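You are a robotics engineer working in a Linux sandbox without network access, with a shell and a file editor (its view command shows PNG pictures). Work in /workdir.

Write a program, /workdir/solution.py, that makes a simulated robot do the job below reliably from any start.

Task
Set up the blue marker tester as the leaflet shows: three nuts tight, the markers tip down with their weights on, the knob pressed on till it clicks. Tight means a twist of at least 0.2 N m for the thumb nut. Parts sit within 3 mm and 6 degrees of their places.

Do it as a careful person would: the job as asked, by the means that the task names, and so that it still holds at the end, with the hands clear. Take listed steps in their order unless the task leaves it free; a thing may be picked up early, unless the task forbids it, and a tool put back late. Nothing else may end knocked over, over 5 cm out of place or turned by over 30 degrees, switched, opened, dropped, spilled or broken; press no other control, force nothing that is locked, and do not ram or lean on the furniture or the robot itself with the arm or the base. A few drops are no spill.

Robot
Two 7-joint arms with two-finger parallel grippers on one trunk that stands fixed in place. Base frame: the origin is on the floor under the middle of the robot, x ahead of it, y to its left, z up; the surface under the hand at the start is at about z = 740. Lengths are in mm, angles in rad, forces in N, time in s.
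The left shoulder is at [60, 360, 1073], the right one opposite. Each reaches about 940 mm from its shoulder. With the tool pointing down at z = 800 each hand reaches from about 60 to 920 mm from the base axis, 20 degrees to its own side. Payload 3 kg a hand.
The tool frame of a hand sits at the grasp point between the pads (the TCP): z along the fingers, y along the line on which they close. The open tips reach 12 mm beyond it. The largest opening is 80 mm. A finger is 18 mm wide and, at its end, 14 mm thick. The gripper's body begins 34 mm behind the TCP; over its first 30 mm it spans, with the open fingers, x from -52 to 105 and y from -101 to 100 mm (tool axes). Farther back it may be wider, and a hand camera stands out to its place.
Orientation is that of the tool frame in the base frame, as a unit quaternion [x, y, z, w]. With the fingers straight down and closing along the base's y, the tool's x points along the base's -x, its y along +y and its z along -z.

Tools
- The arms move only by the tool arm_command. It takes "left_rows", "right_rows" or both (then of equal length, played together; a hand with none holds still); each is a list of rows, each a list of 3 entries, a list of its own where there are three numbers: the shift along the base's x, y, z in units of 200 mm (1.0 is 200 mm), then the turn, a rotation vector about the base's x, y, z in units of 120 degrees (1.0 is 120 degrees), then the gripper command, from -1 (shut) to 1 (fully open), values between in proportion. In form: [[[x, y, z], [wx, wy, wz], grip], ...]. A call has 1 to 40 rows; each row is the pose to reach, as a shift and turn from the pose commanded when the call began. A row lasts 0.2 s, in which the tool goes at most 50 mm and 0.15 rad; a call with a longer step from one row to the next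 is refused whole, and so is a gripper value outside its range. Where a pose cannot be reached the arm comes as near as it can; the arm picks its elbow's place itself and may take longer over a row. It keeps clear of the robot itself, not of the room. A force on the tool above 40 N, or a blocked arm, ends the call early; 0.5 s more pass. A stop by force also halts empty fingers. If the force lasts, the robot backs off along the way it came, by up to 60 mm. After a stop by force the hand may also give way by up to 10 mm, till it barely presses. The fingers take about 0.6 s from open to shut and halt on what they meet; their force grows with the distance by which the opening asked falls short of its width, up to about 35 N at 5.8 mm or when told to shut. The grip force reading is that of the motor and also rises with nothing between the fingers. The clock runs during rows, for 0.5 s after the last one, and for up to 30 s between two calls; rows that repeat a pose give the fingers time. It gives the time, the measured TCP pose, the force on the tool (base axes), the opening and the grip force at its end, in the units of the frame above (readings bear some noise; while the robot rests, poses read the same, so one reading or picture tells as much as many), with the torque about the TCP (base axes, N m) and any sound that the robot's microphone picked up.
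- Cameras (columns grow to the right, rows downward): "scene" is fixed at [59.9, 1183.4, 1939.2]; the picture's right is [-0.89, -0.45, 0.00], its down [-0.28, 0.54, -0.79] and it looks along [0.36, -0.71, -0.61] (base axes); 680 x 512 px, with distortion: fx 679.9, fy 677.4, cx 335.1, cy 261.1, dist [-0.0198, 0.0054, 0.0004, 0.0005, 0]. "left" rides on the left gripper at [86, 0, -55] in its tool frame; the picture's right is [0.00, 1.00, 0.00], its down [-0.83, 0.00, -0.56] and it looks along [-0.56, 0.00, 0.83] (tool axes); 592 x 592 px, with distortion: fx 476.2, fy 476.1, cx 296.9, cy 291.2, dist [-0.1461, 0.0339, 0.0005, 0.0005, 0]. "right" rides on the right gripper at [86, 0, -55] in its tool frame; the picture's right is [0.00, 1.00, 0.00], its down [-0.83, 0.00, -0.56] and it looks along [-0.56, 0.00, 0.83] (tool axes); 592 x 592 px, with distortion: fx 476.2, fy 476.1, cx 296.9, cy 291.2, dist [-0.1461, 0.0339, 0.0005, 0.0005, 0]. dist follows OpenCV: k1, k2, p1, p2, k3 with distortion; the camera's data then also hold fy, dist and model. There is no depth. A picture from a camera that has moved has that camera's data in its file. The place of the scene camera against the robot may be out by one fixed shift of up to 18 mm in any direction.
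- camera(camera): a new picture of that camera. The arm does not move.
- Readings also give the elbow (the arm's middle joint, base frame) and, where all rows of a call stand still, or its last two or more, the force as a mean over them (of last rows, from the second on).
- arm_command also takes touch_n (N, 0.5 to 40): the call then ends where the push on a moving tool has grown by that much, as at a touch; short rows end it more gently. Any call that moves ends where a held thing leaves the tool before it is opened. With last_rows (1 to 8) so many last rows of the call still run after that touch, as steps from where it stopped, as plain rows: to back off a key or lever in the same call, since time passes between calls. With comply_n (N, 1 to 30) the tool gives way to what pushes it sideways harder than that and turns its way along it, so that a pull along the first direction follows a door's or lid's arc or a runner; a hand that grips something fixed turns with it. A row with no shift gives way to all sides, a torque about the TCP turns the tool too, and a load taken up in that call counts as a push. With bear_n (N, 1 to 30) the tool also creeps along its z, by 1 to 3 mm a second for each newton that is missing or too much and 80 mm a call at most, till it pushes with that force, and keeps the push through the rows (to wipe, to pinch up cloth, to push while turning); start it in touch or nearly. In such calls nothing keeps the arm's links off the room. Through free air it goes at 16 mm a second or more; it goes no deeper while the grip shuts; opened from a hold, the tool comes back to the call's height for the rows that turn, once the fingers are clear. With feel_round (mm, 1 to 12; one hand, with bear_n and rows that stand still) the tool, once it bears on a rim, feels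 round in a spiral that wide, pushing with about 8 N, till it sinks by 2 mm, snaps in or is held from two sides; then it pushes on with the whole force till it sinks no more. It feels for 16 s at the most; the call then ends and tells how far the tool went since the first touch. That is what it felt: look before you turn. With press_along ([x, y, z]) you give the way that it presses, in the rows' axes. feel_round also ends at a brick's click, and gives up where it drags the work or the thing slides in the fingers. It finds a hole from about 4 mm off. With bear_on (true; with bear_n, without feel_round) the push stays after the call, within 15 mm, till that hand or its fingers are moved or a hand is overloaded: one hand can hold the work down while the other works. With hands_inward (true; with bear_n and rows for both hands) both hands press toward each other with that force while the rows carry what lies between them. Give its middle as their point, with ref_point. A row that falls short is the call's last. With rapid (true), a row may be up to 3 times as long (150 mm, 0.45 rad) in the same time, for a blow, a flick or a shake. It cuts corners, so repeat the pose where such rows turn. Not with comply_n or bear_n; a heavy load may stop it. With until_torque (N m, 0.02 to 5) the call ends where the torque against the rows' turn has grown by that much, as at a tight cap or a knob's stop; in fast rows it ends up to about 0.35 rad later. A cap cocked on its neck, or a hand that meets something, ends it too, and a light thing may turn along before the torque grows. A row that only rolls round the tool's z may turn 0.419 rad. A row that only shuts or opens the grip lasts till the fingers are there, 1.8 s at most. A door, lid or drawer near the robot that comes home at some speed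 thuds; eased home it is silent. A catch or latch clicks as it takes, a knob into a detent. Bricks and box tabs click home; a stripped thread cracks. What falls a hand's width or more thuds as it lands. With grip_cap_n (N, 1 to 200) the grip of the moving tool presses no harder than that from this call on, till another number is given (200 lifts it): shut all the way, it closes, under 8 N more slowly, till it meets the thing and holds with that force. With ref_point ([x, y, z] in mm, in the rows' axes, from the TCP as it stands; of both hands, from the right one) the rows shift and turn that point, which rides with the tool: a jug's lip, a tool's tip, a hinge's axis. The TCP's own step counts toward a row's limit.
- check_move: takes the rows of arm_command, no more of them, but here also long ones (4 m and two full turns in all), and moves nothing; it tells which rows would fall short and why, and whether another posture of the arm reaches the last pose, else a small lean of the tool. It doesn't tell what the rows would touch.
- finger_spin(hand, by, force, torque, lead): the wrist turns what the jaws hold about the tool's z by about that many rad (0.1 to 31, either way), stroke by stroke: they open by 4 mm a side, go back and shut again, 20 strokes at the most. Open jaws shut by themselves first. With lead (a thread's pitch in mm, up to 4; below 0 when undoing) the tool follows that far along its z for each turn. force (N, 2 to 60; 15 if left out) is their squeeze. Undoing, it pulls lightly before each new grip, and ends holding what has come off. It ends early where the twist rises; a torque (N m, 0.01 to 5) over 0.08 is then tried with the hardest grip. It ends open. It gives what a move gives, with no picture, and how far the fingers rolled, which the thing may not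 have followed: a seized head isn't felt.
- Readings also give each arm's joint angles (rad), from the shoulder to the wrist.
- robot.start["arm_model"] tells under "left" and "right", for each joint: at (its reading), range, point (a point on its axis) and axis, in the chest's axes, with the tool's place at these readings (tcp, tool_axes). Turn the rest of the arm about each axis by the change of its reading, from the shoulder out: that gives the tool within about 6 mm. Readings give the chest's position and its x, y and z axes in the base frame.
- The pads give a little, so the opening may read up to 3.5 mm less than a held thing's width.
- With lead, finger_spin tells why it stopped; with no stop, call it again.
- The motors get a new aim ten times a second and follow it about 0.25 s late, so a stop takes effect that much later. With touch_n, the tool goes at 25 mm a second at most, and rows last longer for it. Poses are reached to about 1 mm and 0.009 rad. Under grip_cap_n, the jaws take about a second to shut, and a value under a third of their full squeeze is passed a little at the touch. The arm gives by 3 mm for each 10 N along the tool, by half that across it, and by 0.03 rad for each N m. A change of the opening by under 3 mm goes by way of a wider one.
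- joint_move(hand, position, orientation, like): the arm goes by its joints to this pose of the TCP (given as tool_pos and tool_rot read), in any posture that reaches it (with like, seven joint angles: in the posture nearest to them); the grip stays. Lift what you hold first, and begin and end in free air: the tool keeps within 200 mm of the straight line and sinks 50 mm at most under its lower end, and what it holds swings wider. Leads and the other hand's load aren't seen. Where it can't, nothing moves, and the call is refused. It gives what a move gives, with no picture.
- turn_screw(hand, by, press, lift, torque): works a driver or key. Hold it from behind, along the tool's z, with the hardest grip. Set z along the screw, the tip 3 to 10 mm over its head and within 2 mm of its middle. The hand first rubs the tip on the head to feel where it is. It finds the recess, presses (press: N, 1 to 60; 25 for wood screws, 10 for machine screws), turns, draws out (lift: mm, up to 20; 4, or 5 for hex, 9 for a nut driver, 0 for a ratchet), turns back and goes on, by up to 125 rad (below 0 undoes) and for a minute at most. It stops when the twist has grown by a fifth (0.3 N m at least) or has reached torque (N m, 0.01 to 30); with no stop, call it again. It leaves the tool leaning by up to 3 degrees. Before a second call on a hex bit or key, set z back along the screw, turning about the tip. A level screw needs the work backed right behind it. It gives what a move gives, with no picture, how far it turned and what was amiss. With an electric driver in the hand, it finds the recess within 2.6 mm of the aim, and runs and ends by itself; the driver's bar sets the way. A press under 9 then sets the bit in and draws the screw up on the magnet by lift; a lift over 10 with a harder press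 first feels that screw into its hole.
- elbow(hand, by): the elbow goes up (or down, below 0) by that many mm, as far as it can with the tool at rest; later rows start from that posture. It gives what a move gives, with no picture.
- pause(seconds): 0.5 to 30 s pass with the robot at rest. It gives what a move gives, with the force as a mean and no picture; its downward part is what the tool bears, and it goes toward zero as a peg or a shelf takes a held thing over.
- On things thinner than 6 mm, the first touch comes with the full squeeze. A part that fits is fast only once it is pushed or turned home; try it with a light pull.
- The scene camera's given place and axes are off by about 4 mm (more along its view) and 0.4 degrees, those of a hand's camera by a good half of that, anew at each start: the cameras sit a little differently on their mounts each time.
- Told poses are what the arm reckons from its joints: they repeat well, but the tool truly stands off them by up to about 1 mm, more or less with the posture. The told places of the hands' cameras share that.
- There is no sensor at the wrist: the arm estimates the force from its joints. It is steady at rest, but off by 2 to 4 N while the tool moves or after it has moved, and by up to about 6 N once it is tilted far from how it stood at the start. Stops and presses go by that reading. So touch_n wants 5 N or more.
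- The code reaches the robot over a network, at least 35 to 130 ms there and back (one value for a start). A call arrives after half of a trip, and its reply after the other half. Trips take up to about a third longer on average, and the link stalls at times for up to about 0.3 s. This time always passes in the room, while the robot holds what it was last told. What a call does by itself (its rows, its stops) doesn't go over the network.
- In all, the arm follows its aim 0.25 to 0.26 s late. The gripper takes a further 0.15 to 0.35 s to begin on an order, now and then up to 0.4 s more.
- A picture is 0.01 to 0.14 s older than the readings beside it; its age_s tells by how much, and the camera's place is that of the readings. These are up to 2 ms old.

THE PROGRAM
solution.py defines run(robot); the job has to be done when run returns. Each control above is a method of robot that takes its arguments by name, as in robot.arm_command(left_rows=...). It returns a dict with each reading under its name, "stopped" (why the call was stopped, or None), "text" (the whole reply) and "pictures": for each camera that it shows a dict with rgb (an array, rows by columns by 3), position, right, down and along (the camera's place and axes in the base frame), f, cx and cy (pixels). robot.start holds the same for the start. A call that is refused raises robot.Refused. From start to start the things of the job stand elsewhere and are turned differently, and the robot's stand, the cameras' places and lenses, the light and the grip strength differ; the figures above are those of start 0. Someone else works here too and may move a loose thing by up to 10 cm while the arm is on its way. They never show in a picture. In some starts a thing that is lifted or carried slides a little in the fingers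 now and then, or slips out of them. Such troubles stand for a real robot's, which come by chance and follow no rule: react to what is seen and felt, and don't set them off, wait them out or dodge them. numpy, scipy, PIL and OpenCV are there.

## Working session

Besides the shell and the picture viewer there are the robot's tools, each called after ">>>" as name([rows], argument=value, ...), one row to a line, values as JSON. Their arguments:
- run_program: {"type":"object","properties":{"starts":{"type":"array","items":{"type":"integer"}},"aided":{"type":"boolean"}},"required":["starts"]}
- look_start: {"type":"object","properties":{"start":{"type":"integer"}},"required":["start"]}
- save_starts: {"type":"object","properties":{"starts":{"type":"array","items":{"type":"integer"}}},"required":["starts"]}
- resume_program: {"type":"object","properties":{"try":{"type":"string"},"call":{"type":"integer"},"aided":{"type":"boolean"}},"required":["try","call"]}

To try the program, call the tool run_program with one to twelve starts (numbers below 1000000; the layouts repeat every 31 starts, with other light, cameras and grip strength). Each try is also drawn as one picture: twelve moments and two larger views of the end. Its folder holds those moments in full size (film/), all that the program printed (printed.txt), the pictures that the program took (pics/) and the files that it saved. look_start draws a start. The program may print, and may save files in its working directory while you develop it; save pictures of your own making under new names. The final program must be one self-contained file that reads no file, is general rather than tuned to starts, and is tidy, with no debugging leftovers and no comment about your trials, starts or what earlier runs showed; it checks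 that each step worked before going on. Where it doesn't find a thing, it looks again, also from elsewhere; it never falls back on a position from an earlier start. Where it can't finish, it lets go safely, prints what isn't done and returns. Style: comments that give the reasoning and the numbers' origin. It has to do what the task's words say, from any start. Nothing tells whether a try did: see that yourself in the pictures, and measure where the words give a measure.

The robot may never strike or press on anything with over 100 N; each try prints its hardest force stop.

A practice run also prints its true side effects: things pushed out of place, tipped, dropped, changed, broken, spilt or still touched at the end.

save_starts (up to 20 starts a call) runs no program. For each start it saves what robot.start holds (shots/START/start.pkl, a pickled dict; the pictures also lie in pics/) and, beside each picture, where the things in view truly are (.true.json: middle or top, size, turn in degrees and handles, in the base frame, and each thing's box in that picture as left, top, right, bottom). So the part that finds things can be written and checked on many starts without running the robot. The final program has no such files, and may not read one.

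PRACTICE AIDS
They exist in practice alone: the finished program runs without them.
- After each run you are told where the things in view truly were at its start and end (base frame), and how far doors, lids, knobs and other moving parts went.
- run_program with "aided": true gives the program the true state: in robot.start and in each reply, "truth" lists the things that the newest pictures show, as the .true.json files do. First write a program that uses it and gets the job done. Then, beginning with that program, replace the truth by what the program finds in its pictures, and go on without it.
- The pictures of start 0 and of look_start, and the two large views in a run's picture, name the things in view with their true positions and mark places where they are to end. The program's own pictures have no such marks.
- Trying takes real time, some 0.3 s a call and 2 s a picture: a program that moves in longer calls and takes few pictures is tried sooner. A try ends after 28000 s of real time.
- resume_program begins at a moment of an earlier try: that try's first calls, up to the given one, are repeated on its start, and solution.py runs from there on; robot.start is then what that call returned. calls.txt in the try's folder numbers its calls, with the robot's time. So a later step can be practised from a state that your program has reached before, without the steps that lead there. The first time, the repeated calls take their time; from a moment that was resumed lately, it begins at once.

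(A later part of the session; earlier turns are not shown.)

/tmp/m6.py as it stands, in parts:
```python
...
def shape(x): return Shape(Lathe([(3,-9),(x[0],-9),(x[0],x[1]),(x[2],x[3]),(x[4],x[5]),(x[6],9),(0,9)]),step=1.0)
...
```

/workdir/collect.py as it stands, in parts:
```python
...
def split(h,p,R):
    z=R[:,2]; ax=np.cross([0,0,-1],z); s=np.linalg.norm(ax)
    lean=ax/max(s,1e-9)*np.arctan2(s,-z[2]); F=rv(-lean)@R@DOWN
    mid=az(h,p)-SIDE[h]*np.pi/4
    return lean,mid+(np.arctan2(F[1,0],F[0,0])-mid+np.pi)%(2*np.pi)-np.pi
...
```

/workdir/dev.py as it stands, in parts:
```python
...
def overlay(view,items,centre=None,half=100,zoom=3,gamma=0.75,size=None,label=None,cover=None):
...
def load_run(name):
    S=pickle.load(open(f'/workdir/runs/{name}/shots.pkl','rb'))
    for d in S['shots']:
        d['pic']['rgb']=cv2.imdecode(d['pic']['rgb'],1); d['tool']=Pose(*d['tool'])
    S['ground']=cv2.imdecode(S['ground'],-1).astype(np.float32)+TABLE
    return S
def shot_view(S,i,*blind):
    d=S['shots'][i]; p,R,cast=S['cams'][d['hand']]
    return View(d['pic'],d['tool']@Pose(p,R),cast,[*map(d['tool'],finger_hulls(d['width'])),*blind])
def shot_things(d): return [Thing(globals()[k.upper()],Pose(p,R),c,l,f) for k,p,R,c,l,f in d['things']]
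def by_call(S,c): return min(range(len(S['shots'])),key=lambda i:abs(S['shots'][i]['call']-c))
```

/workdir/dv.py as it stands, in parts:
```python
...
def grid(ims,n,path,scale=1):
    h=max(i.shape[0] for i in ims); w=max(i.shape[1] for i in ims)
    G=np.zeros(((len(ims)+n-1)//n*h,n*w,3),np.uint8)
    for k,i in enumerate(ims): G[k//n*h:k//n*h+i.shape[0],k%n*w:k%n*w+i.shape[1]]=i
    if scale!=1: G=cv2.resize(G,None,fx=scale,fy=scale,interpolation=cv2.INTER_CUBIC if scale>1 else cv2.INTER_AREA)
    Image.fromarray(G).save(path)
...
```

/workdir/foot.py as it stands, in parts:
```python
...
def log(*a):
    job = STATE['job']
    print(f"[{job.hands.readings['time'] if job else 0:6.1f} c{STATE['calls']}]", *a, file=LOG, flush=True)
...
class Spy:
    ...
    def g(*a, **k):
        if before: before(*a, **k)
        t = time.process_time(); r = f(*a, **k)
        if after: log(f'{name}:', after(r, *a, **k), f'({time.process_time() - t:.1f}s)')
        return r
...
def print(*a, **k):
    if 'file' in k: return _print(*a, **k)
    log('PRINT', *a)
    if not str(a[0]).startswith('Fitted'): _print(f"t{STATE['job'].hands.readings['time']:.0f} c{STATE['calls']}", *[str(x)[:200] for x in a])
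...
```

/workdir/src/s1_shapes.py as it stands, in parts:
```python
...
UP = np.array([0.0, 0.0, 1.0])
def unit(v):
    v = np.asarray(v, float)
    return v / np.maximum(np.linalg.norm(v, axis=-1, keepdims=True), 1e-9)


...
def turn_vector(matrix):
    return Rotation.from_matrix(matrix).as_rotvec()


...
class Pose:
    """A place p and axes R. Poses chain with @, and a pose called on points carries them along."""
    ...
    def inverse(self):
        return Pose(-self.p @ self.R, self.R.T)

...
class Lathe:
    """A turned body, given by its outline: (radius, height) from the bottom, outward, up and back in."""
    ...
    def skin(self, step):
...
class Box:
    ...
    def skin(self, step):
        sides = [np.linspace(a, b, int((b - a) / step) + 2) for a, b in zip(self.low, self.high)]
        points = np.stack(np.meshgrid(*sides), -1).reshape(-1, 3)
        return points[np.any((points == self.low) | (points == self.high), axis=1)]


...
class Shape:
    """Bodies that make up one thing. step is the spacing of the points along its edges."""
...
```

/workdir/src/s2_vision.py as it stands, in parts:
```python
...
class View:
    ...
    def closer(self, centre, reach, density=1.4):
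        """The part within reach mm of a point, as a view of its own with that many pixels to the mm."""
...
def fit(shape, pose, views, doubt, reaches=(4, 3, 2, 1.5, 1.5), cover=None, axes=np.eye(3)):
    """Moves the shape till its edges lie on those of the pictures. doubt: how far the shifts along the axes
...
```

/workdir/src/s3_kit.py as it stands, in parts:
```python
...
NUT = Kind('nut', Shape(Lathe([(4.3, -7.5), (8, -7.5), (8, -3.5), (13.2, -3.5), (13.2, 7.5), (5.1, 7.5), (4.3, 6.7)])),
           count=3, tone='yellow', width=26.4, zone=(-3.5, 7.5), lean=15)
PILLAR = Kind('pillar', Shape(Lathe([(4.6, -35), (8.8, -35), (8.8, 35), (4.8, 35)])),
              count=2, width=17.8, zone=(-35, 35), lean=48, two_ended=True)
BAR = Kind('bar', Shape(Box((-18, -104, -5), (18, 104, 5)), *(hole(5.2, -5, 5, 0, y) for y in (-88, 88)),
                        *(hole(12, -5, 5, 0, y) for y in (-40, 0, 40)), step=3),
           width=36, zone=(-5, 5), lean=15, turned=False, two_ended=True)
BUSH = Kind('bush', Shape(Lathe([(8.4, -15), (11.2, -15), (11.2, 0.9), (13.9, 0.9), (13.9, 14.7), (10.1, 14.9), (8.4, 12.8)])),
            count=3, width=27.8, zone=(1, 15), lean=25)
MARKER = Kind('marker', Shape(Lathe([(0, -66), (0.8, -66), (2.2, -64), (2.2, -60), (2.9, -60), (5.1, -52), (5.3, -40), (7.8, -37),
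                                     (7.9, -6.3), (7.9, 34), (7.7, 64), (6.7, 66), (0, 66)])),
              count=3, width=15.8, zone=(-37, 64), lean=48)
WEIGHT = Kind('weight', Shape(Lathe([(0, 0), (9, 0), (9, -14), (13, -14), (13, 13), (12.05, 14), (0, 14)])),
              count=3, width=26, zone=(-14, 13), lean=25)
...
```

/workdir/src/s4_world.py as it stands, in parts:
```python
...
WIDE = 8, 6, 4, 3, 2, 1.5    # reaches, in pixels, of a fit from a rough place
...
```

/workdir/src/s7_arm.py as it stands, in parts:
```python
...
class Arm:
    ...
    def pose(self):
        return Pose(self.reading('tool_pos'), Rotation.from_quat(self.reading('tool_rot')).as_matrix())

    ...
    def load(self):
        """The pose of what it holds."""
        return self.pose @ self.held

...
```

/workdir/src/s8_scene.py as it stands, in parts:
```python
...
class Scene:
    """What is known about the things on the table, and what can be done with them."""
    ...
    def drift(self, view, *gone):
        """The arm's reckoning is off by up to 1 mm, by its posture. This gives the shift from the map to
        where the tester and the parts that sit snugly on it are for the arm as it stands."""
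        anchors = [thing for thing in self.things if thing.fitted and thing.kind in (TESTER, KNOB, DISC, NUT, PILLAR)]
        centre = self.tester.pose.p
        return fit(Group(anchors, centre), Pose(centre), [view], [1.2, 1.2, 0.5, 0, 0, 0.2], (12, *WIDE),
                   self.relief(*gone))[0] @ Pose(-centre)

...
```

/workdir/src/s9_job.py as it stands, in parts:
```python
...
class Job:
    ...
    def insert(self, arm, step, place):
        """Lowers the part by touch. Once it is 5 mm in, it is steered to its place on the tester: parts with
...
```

View /workdir/v/a.png

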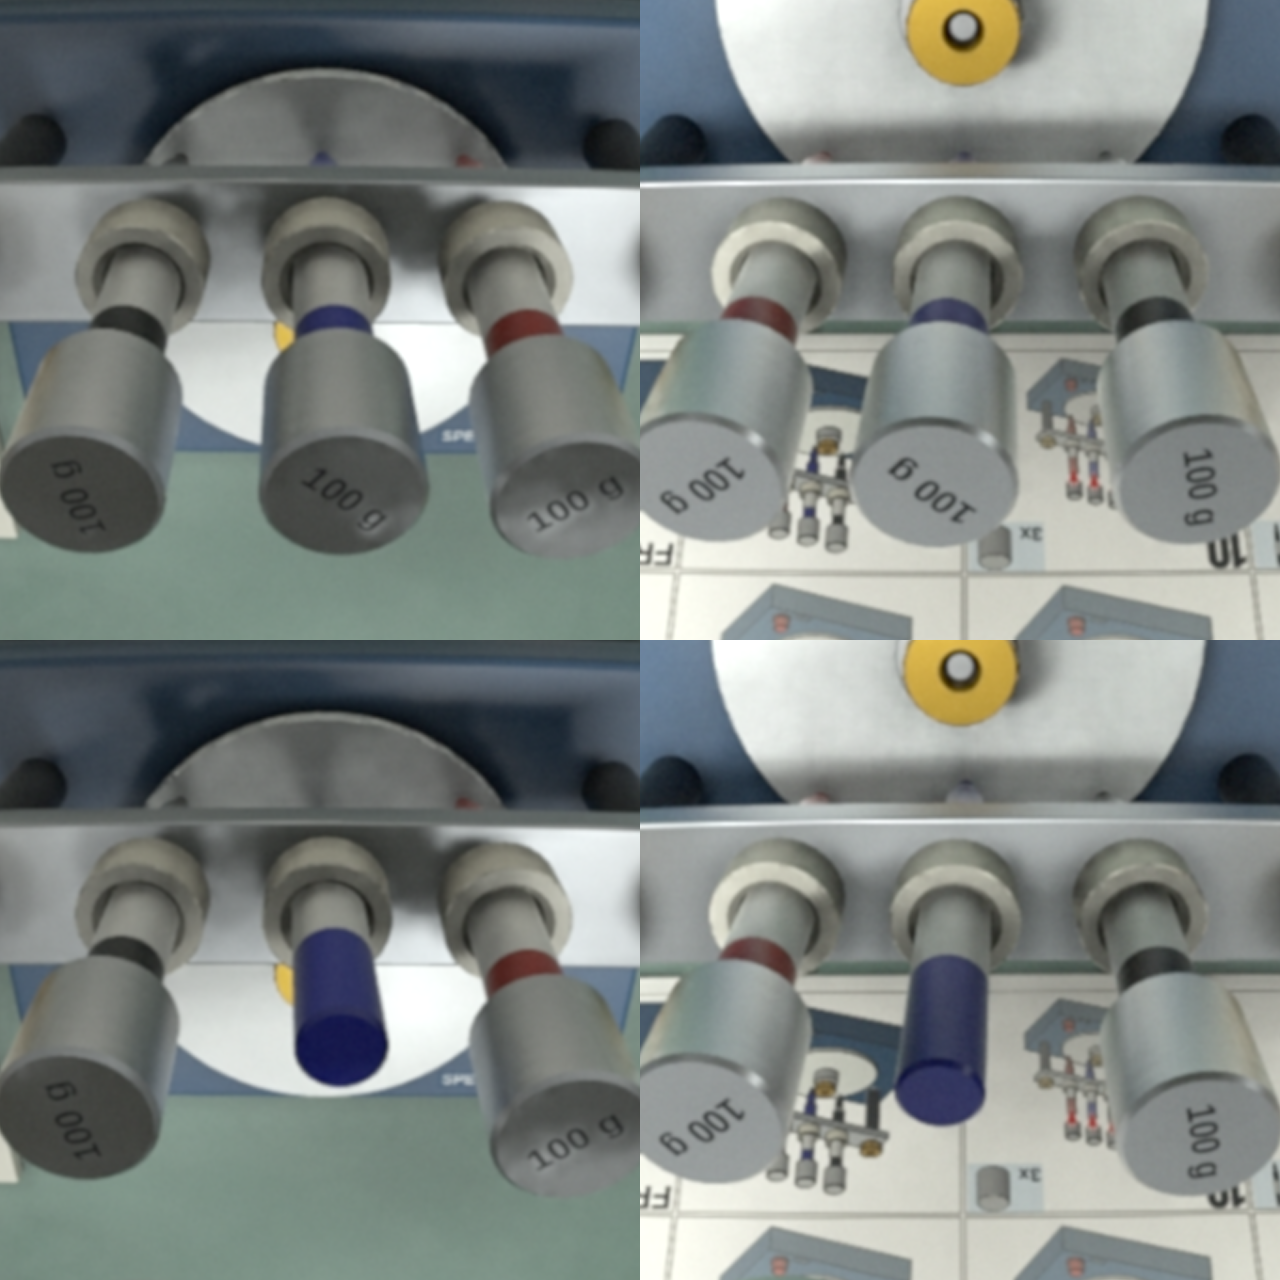

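```bash
cd /workdir; export OMP_NUM_THREADS=1; grep -n "heard" runs/025_start*/log.txt | cut -c1-200; python - <<'E'
import sys; sys.path.insert(0,'/workdir')
from dev import *
S=load_run('025_start11')
for d in S['shots']:
    if 470<=d['call']<=535 and d['truth']:
        print(d['call'],[(t['name'][5:9],t['centre'],t['tilt']) for t in d['truth'] if 'weight' in t['name'] or 'test marker' in t['name']]) if d['call'] in (474,489,500,502,504,531,533) else None
print(S['shots'][-1]['truth'][0])
E
ls runs/025_start11/film
```

```text
runs/025_start0/log.txt:68:      . 73.5 c30 r n6 {'touch_n': 14} p[691.6, -172.8, 792.9] F[-0.6, -0.9, 7.8] T[0.07, -0.05, 0.11] w23.3 g35 e1252  ['heard: snap']
runs/025_start0/log.txt:578:      . 908.0 c358 l n11  p[519.8, 259.5, 1061.9] F[0.5, 0.7, 1.4] T[0.06, -0.02, 0.12] w79.7 g0 e1391  ['heard: thud, thud']
runs/025_start11/log.txt:87:      . 94.9 c43 r n6 {'touch_n': 14} p[640.7, -273.0, 792.6] F[-4.3, -1.7, 10.2] T[0.21, 0.25, 0.19] w22.1 g39 e1294  ['heard: snap']
runs/025_start8/log.txt:142:      . 194.6 c84 r n5 {'touch_n': 14} p[641.5, -173.1, 793.4] F[-0.7, 0.9, 7.3] T[-0.01, 0.09, 0.13] w22.1 g38 e1283  ['heard: snap']
runs/025_start8/log.txt:868:      . 1194.7 c535 l n12  p[495.3, 310.0, 1061.4] F[1.9, -1.2, -0.7] T[0.07, 0.13, -0.14] w80.1 g0 e1397  ['heard: thud']
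runs/025_start9/log.txt:106:      . 127.1 c58 r n5 {'touch_n': 14} p[643.6, -168.6, 793.5] F[0.6, 1.6, 7.4] T[-0.25, 0.13, 0.05] w22.1 g42 e1280  ['heard: snap']
runs/025_start9/log.txt:601:      . 843.9 c369 l n11  p[469.6, 260.8, 1061.2] F[-0.1, 0.2, -1.1] T[0.01, -0.02, 0.04] w79.7 g0 e1398  ['heard: thud, thud']
474 [('mark', [741.0, -151.0, 862.0], 2), ('weig', [741.0, -193.0, 928.0], 2), ('mark', [742.0, -191.0, 862.0], 2), ('weig', [741.0, -229.0, 928.0], 1), ('mark', [741.0, -230.0, 862.0], 1), ('weig', [741.0, -153.0, 928.0], 2)]
489 [('mark', [743.0, -151.0, 862.0], 2), ('weig', [741.0, -193.0, 928.0], 2), ('mark', [742.0, -191.0, 862.0], 2), ('weig', [741.0, -229.0, 928.0], 1), ('mark', [741.0, -230.0, 862.0], 1), ('weig', [744.0, -153.0, 928.0], 2)]
500 [('mark', [743.0, -151.0, 862.0], 2), ('weig', [747.0, -173.0, 1000.0], 3), ('mark', [743.0, -191.0, 862.0], 4), ('weig', [741.0, -229.0, 928.0], 1), ('mark', [741.0, -230.0, 862.0], 1), ('weig', [744.0, -153.0, 928.0], 2)]
502 [('mark', [743.0, -151.0, 862.0], 2), ('weig', [736.0, -208.0, 999.0], 2), ('mark', [743.0, -191.0, 862.0], 4), ('weig', [741.0, -229.0, 928.0], 1), ('mark', [741.0, -230.0, 862.0], 1), ('weig', [744.0, -153.0, 928.0], 2)]
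504 [('mark', [743.0, -151.0, 862.0], 2), ('weig', [746.0, -159.0, 1000.0], 2), ('mark', [743.0, -191.0, 862.0], 4), ('weig', [741.0, -229.0, 928.0], 1), ('mark', [741.0, -230.0, 862.0], 1), ('weig', [744.0, -153.0, 928.0], 2)]
531 [('mark', [740.0, -150.0, 862.0], 3), ('weig', [651.0, -223.0, 809.0], 90), ('mark', [742.0, -190.0, 861.0], 6), ('weig', [741.0, -229.0, 928.0], 1), ('mark', [741.0, -230.0, 862.0], 1), ('weig', [737.0, -151.0, 927.0], 3)]
533 [('mark', [740.0, -150.0, 862.0], 3), ('weig', [651.0, -223.0, 809.0], 90), ('mark', [742.0, -190.0, 861.0], 6), ('weig', [741.0, -229.0, 928.0], 1), ('mark', [741.0, -230.0, 862.0], 1), ('weig', [737.0, -151.0, 927.0], 3)]
{'name': 'thrust ring', 'centre': [700.0, -190.0, 785.0], 'size': [28.0, 27.0, 10.0], 'yaw': -83.0, 'tilt': 0, 'foot_top_z': [780.0, 790.0]}
00_0s.png
01_73s.png
02_109s.png
03_161s.png
04_225s.png
05_341s.png
06_422s.png
07_587s.png
08_820s.png
09_1018s.png
10_1224s.png
11_1384s.png
```

```bash
cd /workdir; export OMP_NUM_THREADS=1; cat > /tmp/w2.py <<'E'
import sys; sys.path.insert(0,'/workdir')
from dev import *
np.set_printoptions(precision=1,suppress=True,linewidth=200,sign='+',floatmode='fixed')
S=load_run(sys.argv[1]); last=int(sys.argv[2])
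for i,d in enumerate(S['shots']):
    if d['step']<9 or d['call']>last: continue
    things=shot_things(d); sc=Scene(); sc.things=things; sc.tester=things[0]; sc.ground=S['ground']
    held=things[d['held'][0]] if d['held'] else None
    c=sc.tester.pose([42,0,90])
    if np.linalg.norm((d['tool'].p-c)[:2])>75 or d['tool'].p[2]>1030: continue
    blind=[(d['tool']@Pose(*d['held'][1:]))(held.kind.shape.skin(4))] if held else []
    v=shot_view(S,i,*blind); v.camera=sc.drift(v,held).inverse()@v.camera
    on=[t for t in things if t is not held and (t.fitted or t.lodged)]
    out=[]
    for y in (40,0,-40):
        s=''
        for kind in (BUSH,MARKER,WEIGHT):
            t=[t for t in on if t.kind is kind and abs(t.pose.p[1]-c[1]-y)<5]
            if not t: continue
            t=t[0]; g=sc.tester.pose@Pose([42,y,{BUSH:79,MARKER:82,WEIGHT:148}[kind]])
            cover=Shape(*[Lathe(o.kind.shape.bodies[0].outline,at=o.pose.p) for o in on if o is not t and o.kind in (BUSH,WEIGHT,MARKER,NUT,PILLAR)],*[Box(o.pose.p-[18,104,5],o.pose.p+[18,104,5]) for o in on if o.kind is BAR]); cover.SIGHT=np.arange(1,120,3.)
            f=g([0,0,60 if kind is MARKER else 5])
            p,sco=fit(kind.shape,g,[v.closer(f,26,2.5)],[2,2,0.05,.01,.01,0],(12,*WIDE),cover)
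            if sco>0.35: s+=f' {kind.name[0]}{(p.p-g.p)[:2]}'
        out.append(s.ljust(40))
    print(d['call'],'s%d'%d['step'],'H' if held else ' ',f"y{(d['tool'].yaw+180)%360:3.0f}",'|'.join(out))
E
python /tmp/w2.py 025_start11 480; python /tmp/w2.py 021_start2 700
```

```text
320 s9 H y 60                                         |                                        |                                        
327 s9   y 60  b[+0.5 -0.5]                           |                                        |                                        
336 s10 H y 60  b[+0.5 -0.7]                           |                                        |                                        
343 s10   y 60  b[+0.4 -1.1]                           | b[-0.2 -0.4]                           |                                        
352 s11 H y 60                                         | b[-0.3 -0.1]                           |                                        
359 s11   y 60  b[+0.3 -1.4]                           | b[-0.3 -0.2]                           | b[-0.0 -0.2]                           
369 s12 H y277  b[+0.5 -0.6]                           | b[-0.2 +0.0]                           | b[+0.1 -0.0]                           
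386 s13 H y 60  b[-0.3 -0.5] m[-0.8 -1.7]              | b[+0.1 +0.1]                           | b[+0.2 -0.1]                           
393 s13   y 60  b[-0.4 -0.3] m[-1.1 -1.7]              | b[-0.2 +0.2] m[-0.5 -1.0]              | b[+0.2 -0.0]                           
402 s14 H y 53  b[-0.4 -0.5] m[-1.2 -2.1]              | b[-0.2 +0.1] m[-0.4 -1.0]              | b[+0.2 -0.2]                           
409 s14   y 53  b[-0.5 -0.5] m[-1.3 -1.7]              | b[-0.4 +0.2] m[-0.9 -0.8]              | b[-0.1 -0.0] m[+0.2 +0.0]              
418 s15 H y 68  b[-0.4 -0.2] m[-1.1 -1.3]              | b[-0.2 +0.5] m[-0.7 -0.8]              | b[+0.1 +0.2] m[+0.6 +0.1]              
425 s15   y 67  b[-0.4 -0.9] m[-0.8 -2.4] w[-1.1 -3.7] | b[-0.3 +0.3] m[-0.8 -1.0]              | b[-0.1 +0.0] m[-0.2 +0.3]              
434 s16 H y 53  b[-0.4 -1.0] m[-0.8 -2.6] w[-0.7 -3.3] | b[-0.1 +0.1] m[-0.3 -0.9]              | b[+0.1 -0.2] m[+0.1 +0.2]              
441 s16   y 52  b[-0.3 -1.0] m[-0.8 -2.5] w[-0.8 -3.8] | b[+0.0 -1.0] m[+1.6 +0.8] w[-0.5 -3.7] | b[+0.0 -0.1] m[+0.0 +0.2]              
465 s17 H y 53  b[-0.5 -1.0]                           | b[-0.2 -1.0] m[-0.5 -2.4] w[-0.4 -3.4] | b[+0.0 -0.1] m[-0.1 +0.3]              
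472 s17   y 53  b[-0.2 -0.9] m[-0.3 -1.4] w[-0.4 -2.6] | b[+0.0 -1.1] m[-0.2 -2.3] w[-0.2 -4.0] | b[+0.1 +0.1] m[-0.4 +0.9] w[-0.8 +1.0] 
474 s18   y180  b[-0.6 -0.9] m[-0.9 -2.0] w[-0.6 -3.4] | b[-0.3 -0.9] m[-0.8 -1.9] w[-0.3 -3.4] | b[-0.4 +0.1] m[-1.4 +0.5] w[-1.5 +1.1] 
476 s18   y360  b[-0.5 -0.8] m[-0.9 -2.0] w[-1.1 -3.5] | b[-0.3 -0.8] m[-0.4 -1.9] w[-0.7 -3.4] | b[-0.3 +0.1] m[-0.8 +0.7] w[-1.4 +1.2] 
478 s15   y 68  b[-0.5 -0.6] m[+0.5 +1.8] w[-1.1 -3.3] | b[-0.1 -0.7] m[-0.5 -2.0] w[-0.6 -3.3] | b[-0.1 +0.4] w[-1.3 +1.5]              
490 s9 H y 60                                         |                                        |                                        
496 s9   y 60  b[+0.2 +0.2]                           |                                        |                                        
505 s10 H y 68  b[-2.7 +1.2]                           |                                        |                                        
511 s10   y 68  b[-0.1 -0.2]                           | b[-0.2 -0.1]                           |                                        
520 s11 H y 67  b[-0.3 -1.0]                           | b[-2.7 +1.3]                           |                                        
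524 s11 H y 67  b[+0.0 -0.8]                           | b[+0.1 -0.4]                           |                                        
530 s11   y 67  b[-0.3 -0.5]                           | b[-0.2 -0.2]                           | b[-0.3 +0.3]                           
539 s12 H y 60  b[+0.3 +0.2]                           | b[+0.3 +0.2]                           | b[+0.1 +0.4]                           
545 s12   y 60  b[+0.2 -0.5] m[+0.5 +0.2]              | b[+0.3 +0.2]                           | b[+0.1 +0.5]                           
554 s13 H y 52  b[+0.0 -0.8] m[+0.4 -0.2]              | b[+0.1 -0.1]                           | b[-0.2 +0.2]                           
560 s13   y 52  b[+0.0 -0.8] m[+0.1 -0.2]              | b[-0.0 -0.6] m[-0.2 -1.9]              | b[-0.1 +0.2]                           
569 s14 H y 52  b[-0.0 -1.1] m[-0.4 -1.5]              | b[-0.1 -0.8] m[-0.2 -2.2]              | b[-0.2 -0.0]                           
571 s14 H y 52  b[+0.1 -0.8] m[-0.2 -1.3]              | b[+0.0 -0.6] m[-0.1 -2.0]              | b[-0.1 +0.2]                           
577 s14   y 52  b[-0.1 -1.0] m[-0.0 -0.5]              | b[-0.1 -0.7] m[-0.3 -2.0]              | b[-0.3 -0.8] m[-0.9 -2.4]              
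586 s15 H y 60  b[+0.3 -0.5] m[+0.4 +0.1]              | b[+0.2 -0.3] m[-0.1 -1.4]              | b[+0.0 -0.4] m[-0.4 -2.5]              
592 s15   y 60  b[+0.2 -0.5] m[-0.6 -1.2] w[-1.1 -1.4] | b[+0.3 -0.2] m[-0.1 -1.4]              | b[+0.1 -0.5] m[-0.3 -2.5]              
601 s16 H y 60  b[-0.1 -0.9] m[-1.1 -1.6] w[-1.3 -2.0] | b[-0.1 -0.6] m[-0.4 -2.0]              | b[-0.3 -0.6] m[-0.9 -2.4]              
607 s16   y 60  b[-0.1 -1.0] m[-0.2 -2.4] w[-1.4 -2.4] | b[+0.9 -0.6] m[+1.4 -1.4] w[+2.1 -2.1] | b[-0.3 -0.7] m[-1.1 -2.3]              
616 s17 H y 60  b[-0.1 -1.0]                           | b[+0.7 -0.6] m[+1.5 -1.7] w[+1.9 -2.0] | b[-0.3 -0.8] m[-0.9 -2.1]              
620 s17 H y 60  b[-0.3 -1.2]                           | b[+0.6 -0.7] m[+1.4 -1.8] w[+1.8 -2.1] | b[-0.2 -0.6] m[+0.3 -1.5]              
626 s17   y 60  b[-0.1 -1.2] m[+0.8 -1.2] w[-0.8 -3.0] | b[+0.8 -0.7] m[+1.7 -1.2] w[+2.3 -2.5] | b[-0.3 -0.9] m[-1.4 -1.6] w[-1.9 -2.0] 
```

```bash
cd /workdir; export OMP_NUM_THREADS=1; cat > /tmp/bias.py <<'E'
import sys; sys.path.insert(0,'/workdir')
from dev import *
import re,collections
np.set_printoptions(precision=2,suppress=True,linewidth=200,sign='+',floatmode='fixed')
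N=lambda s:np.array(s.split(),float)
acc=collections.defaultdict(list)
for run in sys.argv[1:]:
    L=open(f'runs/{run}/log.txt').read().split('\n'); S=load_run(run)
    T=shot_things(S['shots'][-1])[0].pose; true=np.array([round(T.p[0]/50)*50,round((T.p[1]-10)/50)*50+10,780])
    for i,l in enumerate(L):
        m=re.search(r'c(\d+)\] look_past_load: held \[(.*?)\] load \[(.*?)\].* err \[(.*?)\]',l)
        if not m: continue
        d=S['shots'][by_call(S,int(m[1]))]; dr=N(re.search(r'\[([^\]]*)\] yaw',L[i+1])[1]); before=N(re.search(r'held \[(.*?)\]',L[i-2])[1])
        e=N(m[4])-(T.p+dr-true); R=d['tool'].R; k=d['things'][d['held'][0]][0]
        ex=[e@unit(R[:,0]*[1,1,0]),e@R[:,1],e[2]]
        acc[k].append([*ex,*(N(m[2])-before)]); acc[run+d['hand']].append([*ex,*(N(m[2])-before)])
for k,v in acc.items(): print(k.ljust(18),len(v),'err',np.mean(v,0)[:3],'sd',np.std(v,0)[:3],'shift',np.mean(v,0)[3:],np.std(v,0)[3:])
E
python /tmp/bias.py 021_start2 025_start{0,8,9,11}
```

```text
ring               5 err [-0.62 -0.20 +0.26] sd [+0.16 +0.28 +0.34] shift [-0.38 +0.00 +0.20] [+0.20 +0.00 +0.22]
021_start2right    19 err [-0.14 -0.08 +0.19] sd [+0.72 +0.35 +0.69] shift [-0.06 +0.01 -0.27] [+0.11 +0.04 +0.33]
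disc               5 err [+0.12 -0.03 +0.22] sd [+0.40 +0.35 +0.44] shift [+0.18 +0.00 -0.18] [+0.25 +0.00 +0.07]
nut                10 err [+0.11 -0.07 -0.42] sd [+0.38 +0.39 +0.53] shift [-0.27 +0.00 +0.14] [+0.17 +0.00 +0.22]
pillar             10 err [+0.40 +0.11 -0.04] sd [+0.56 +0.33 +0.43] shift [+0.02 -0.03 +0.03] [+0.35 +0.06 +0.33]
bar                5 err [-0.53 +0.25 -0.58] sd [+0.33 +0.47 +0.40] shift [-0.62 +0.00 +0.40] [+0.18 +0.00 +0.18]
bush               17 err [+0.15 +0.04 -0.13] sd [+0.40 +0.27 +0.39] shift [-0.12 +0.00 +0.03] [+0.12 +0.00 +0.21]
marker             11 err [-0.75 +0.01 +0.47] sd [+0.49 +0.42 +0.57] shift [-0.09 -0.01 -0.01] [+0.23 +0.07 +0.45]
weight             7 err [-0.54 -0.04 -0.06] sd [+0.26 +0.22 +0.29] shift [-0.03 +0.00 -0.17] [+0.13 +0.00 +0.22]
025_start0right    9 err [-0.03 +0.19 -0.34] sd [+0.38 +0.36 +0.41] shift [-0.07 +0.01 +0.21] [+0.33 +0.03 +0.26]
025_start0left     2 err [+0.04 +0.69 -0.05] sd [+0.83 +0.16 +0.25] shift [-0.20 -0.10 -0.05] [+0.60 +0.00 +0.05]
025_start8left     3 err [-0.67 +0.06 +0.13] sd [+0.17 +0.28 +0.25] shift [-0.30 -0.03 +0.30] [+0.24 +0.05 +0.14]
025_start8right    9 err [-0.04 +0.03 -0.08] sd [+0.51 +0.35 +0.35] shift [-0.24 +0.00 +0.10] [+0.27 +0.00 +0.16]
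025_start9right    9 err [+0.32 -0.10 +0.20] sd [+0.57 +0.28 +0.37] shift [-0.03 +0.00 +0.08] [+0.32 +0.00 +0.13]
025_start9left     3 err [-0.34 +0.28 +0.27] sd [+0.15 +0.15 +0.19] shift [-0.07 -0.03 +0.23] [+0.33 +0.05 +0.09]
025_start11right   15 err [-0.36 -0.05 -0.39] sd [+0.38 +0.32 +0.39] shift [-0.25 -0.01 +0.19] [+0.24 +0.03 +0.22]
025_start11left    1 err [-0.49 -0.10 +0.50] sd [+0.00 +0.00 +0.00] shift [-0.40 +0.00 +0.20] [+0.00 +0.00 +0.00]
```

```bash
cd /workdir; export OMP_NUM_THREADS=1; cat > /tmp/ih.py <<'E'
import sys; sys.path.insert(0,'/workdir')
from dev import *
ims=[]
for run,c in [('025_start11',418),('021_start2',601),('025_start11',386),('021_start2',554)]:
    S=load_run(run); i=by_call(S,c); d=S['shots'][i]; things=shot_things(d); t=things[d['held'][0]]; load=d['tool']@Pose(*d['held'][1:]); v=shot_view(S,i)
    vs=[v.closer(load.p,t.kind.size+20,2.5)]
    across=d['tool'].R[:,1]; axes=np.array([unit(np.cross(across,UP)),across,UP]).T
    for doubt in ([1,.15,.8,.4,.8,.4],[3,.15,3,.4,3,.4],[3,.15,.01,.4,.01,.4]):
        p,s=fit(t.kind.shape,load,vs,doubt,WIDE,axes=axes); print(run,c,t.kind.name,(d['tool'].inverse()@p).p-d['held'][1],np.degrees(turn_vector(p.R@load.R.T)@axes),round(s,2))
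    ims.append(overlay(v,[(t.kind.shape,load)],load.p+[0,0,-12],half=120,size=640))
    print(S['cams'])  if c in (418,601) and 0 else None
grid(ims,2,'v/a.png')
E
python /tmp/ih.py
```

```text
025_start11 418 weight [-0.28 -0.02 -0.01] [-0.02  0.35  0.  ] 0.74
025_start11 418 weight [-0.34 -0.02  0.04] [-0.02  0.5   0.  ] 0.74
025_start11 418 weight [-0.37 -0.02 -0.  ] [-0.01  0.   -0.  ] 0.71
021_start2 601 weight [ 0.06  0.02 -0.52] [-0.14  0.18  0.  ] 0.77
021_start2 601 weight [ 0.19  0.02 -0.62] [-0.13  0.16  0.  ] 0.78
021_start2 601 weight [-0.93  0.02  0.  ] [-0.12  0.   -0.  ] 0.6
025_start11 386 marker [-0.09 -0.05  0.02] [-0.15  0.1   0.  ] 0.69
025_start11 386 marker [-0.4  -0.05  0.36] [-0.14  0.32  0.  ] 0.69
025_start11 386 marker [-0.07 -0.05 -0.  ] [-0.15  0.    0.  ] 0.68
021_start2 554 marker [ 0.61 -0.02  0.28] [-0.16  0.26  0.  ] 0.58
021_start2 554 marker [ 0.31 -0.02  0.73] [-0.17  0.71  0.  ] 0.6
021_start2 554 marker [ 0.84 -0.03 -0.  ] [-0.14  0.   -0.  ] 0.56
```

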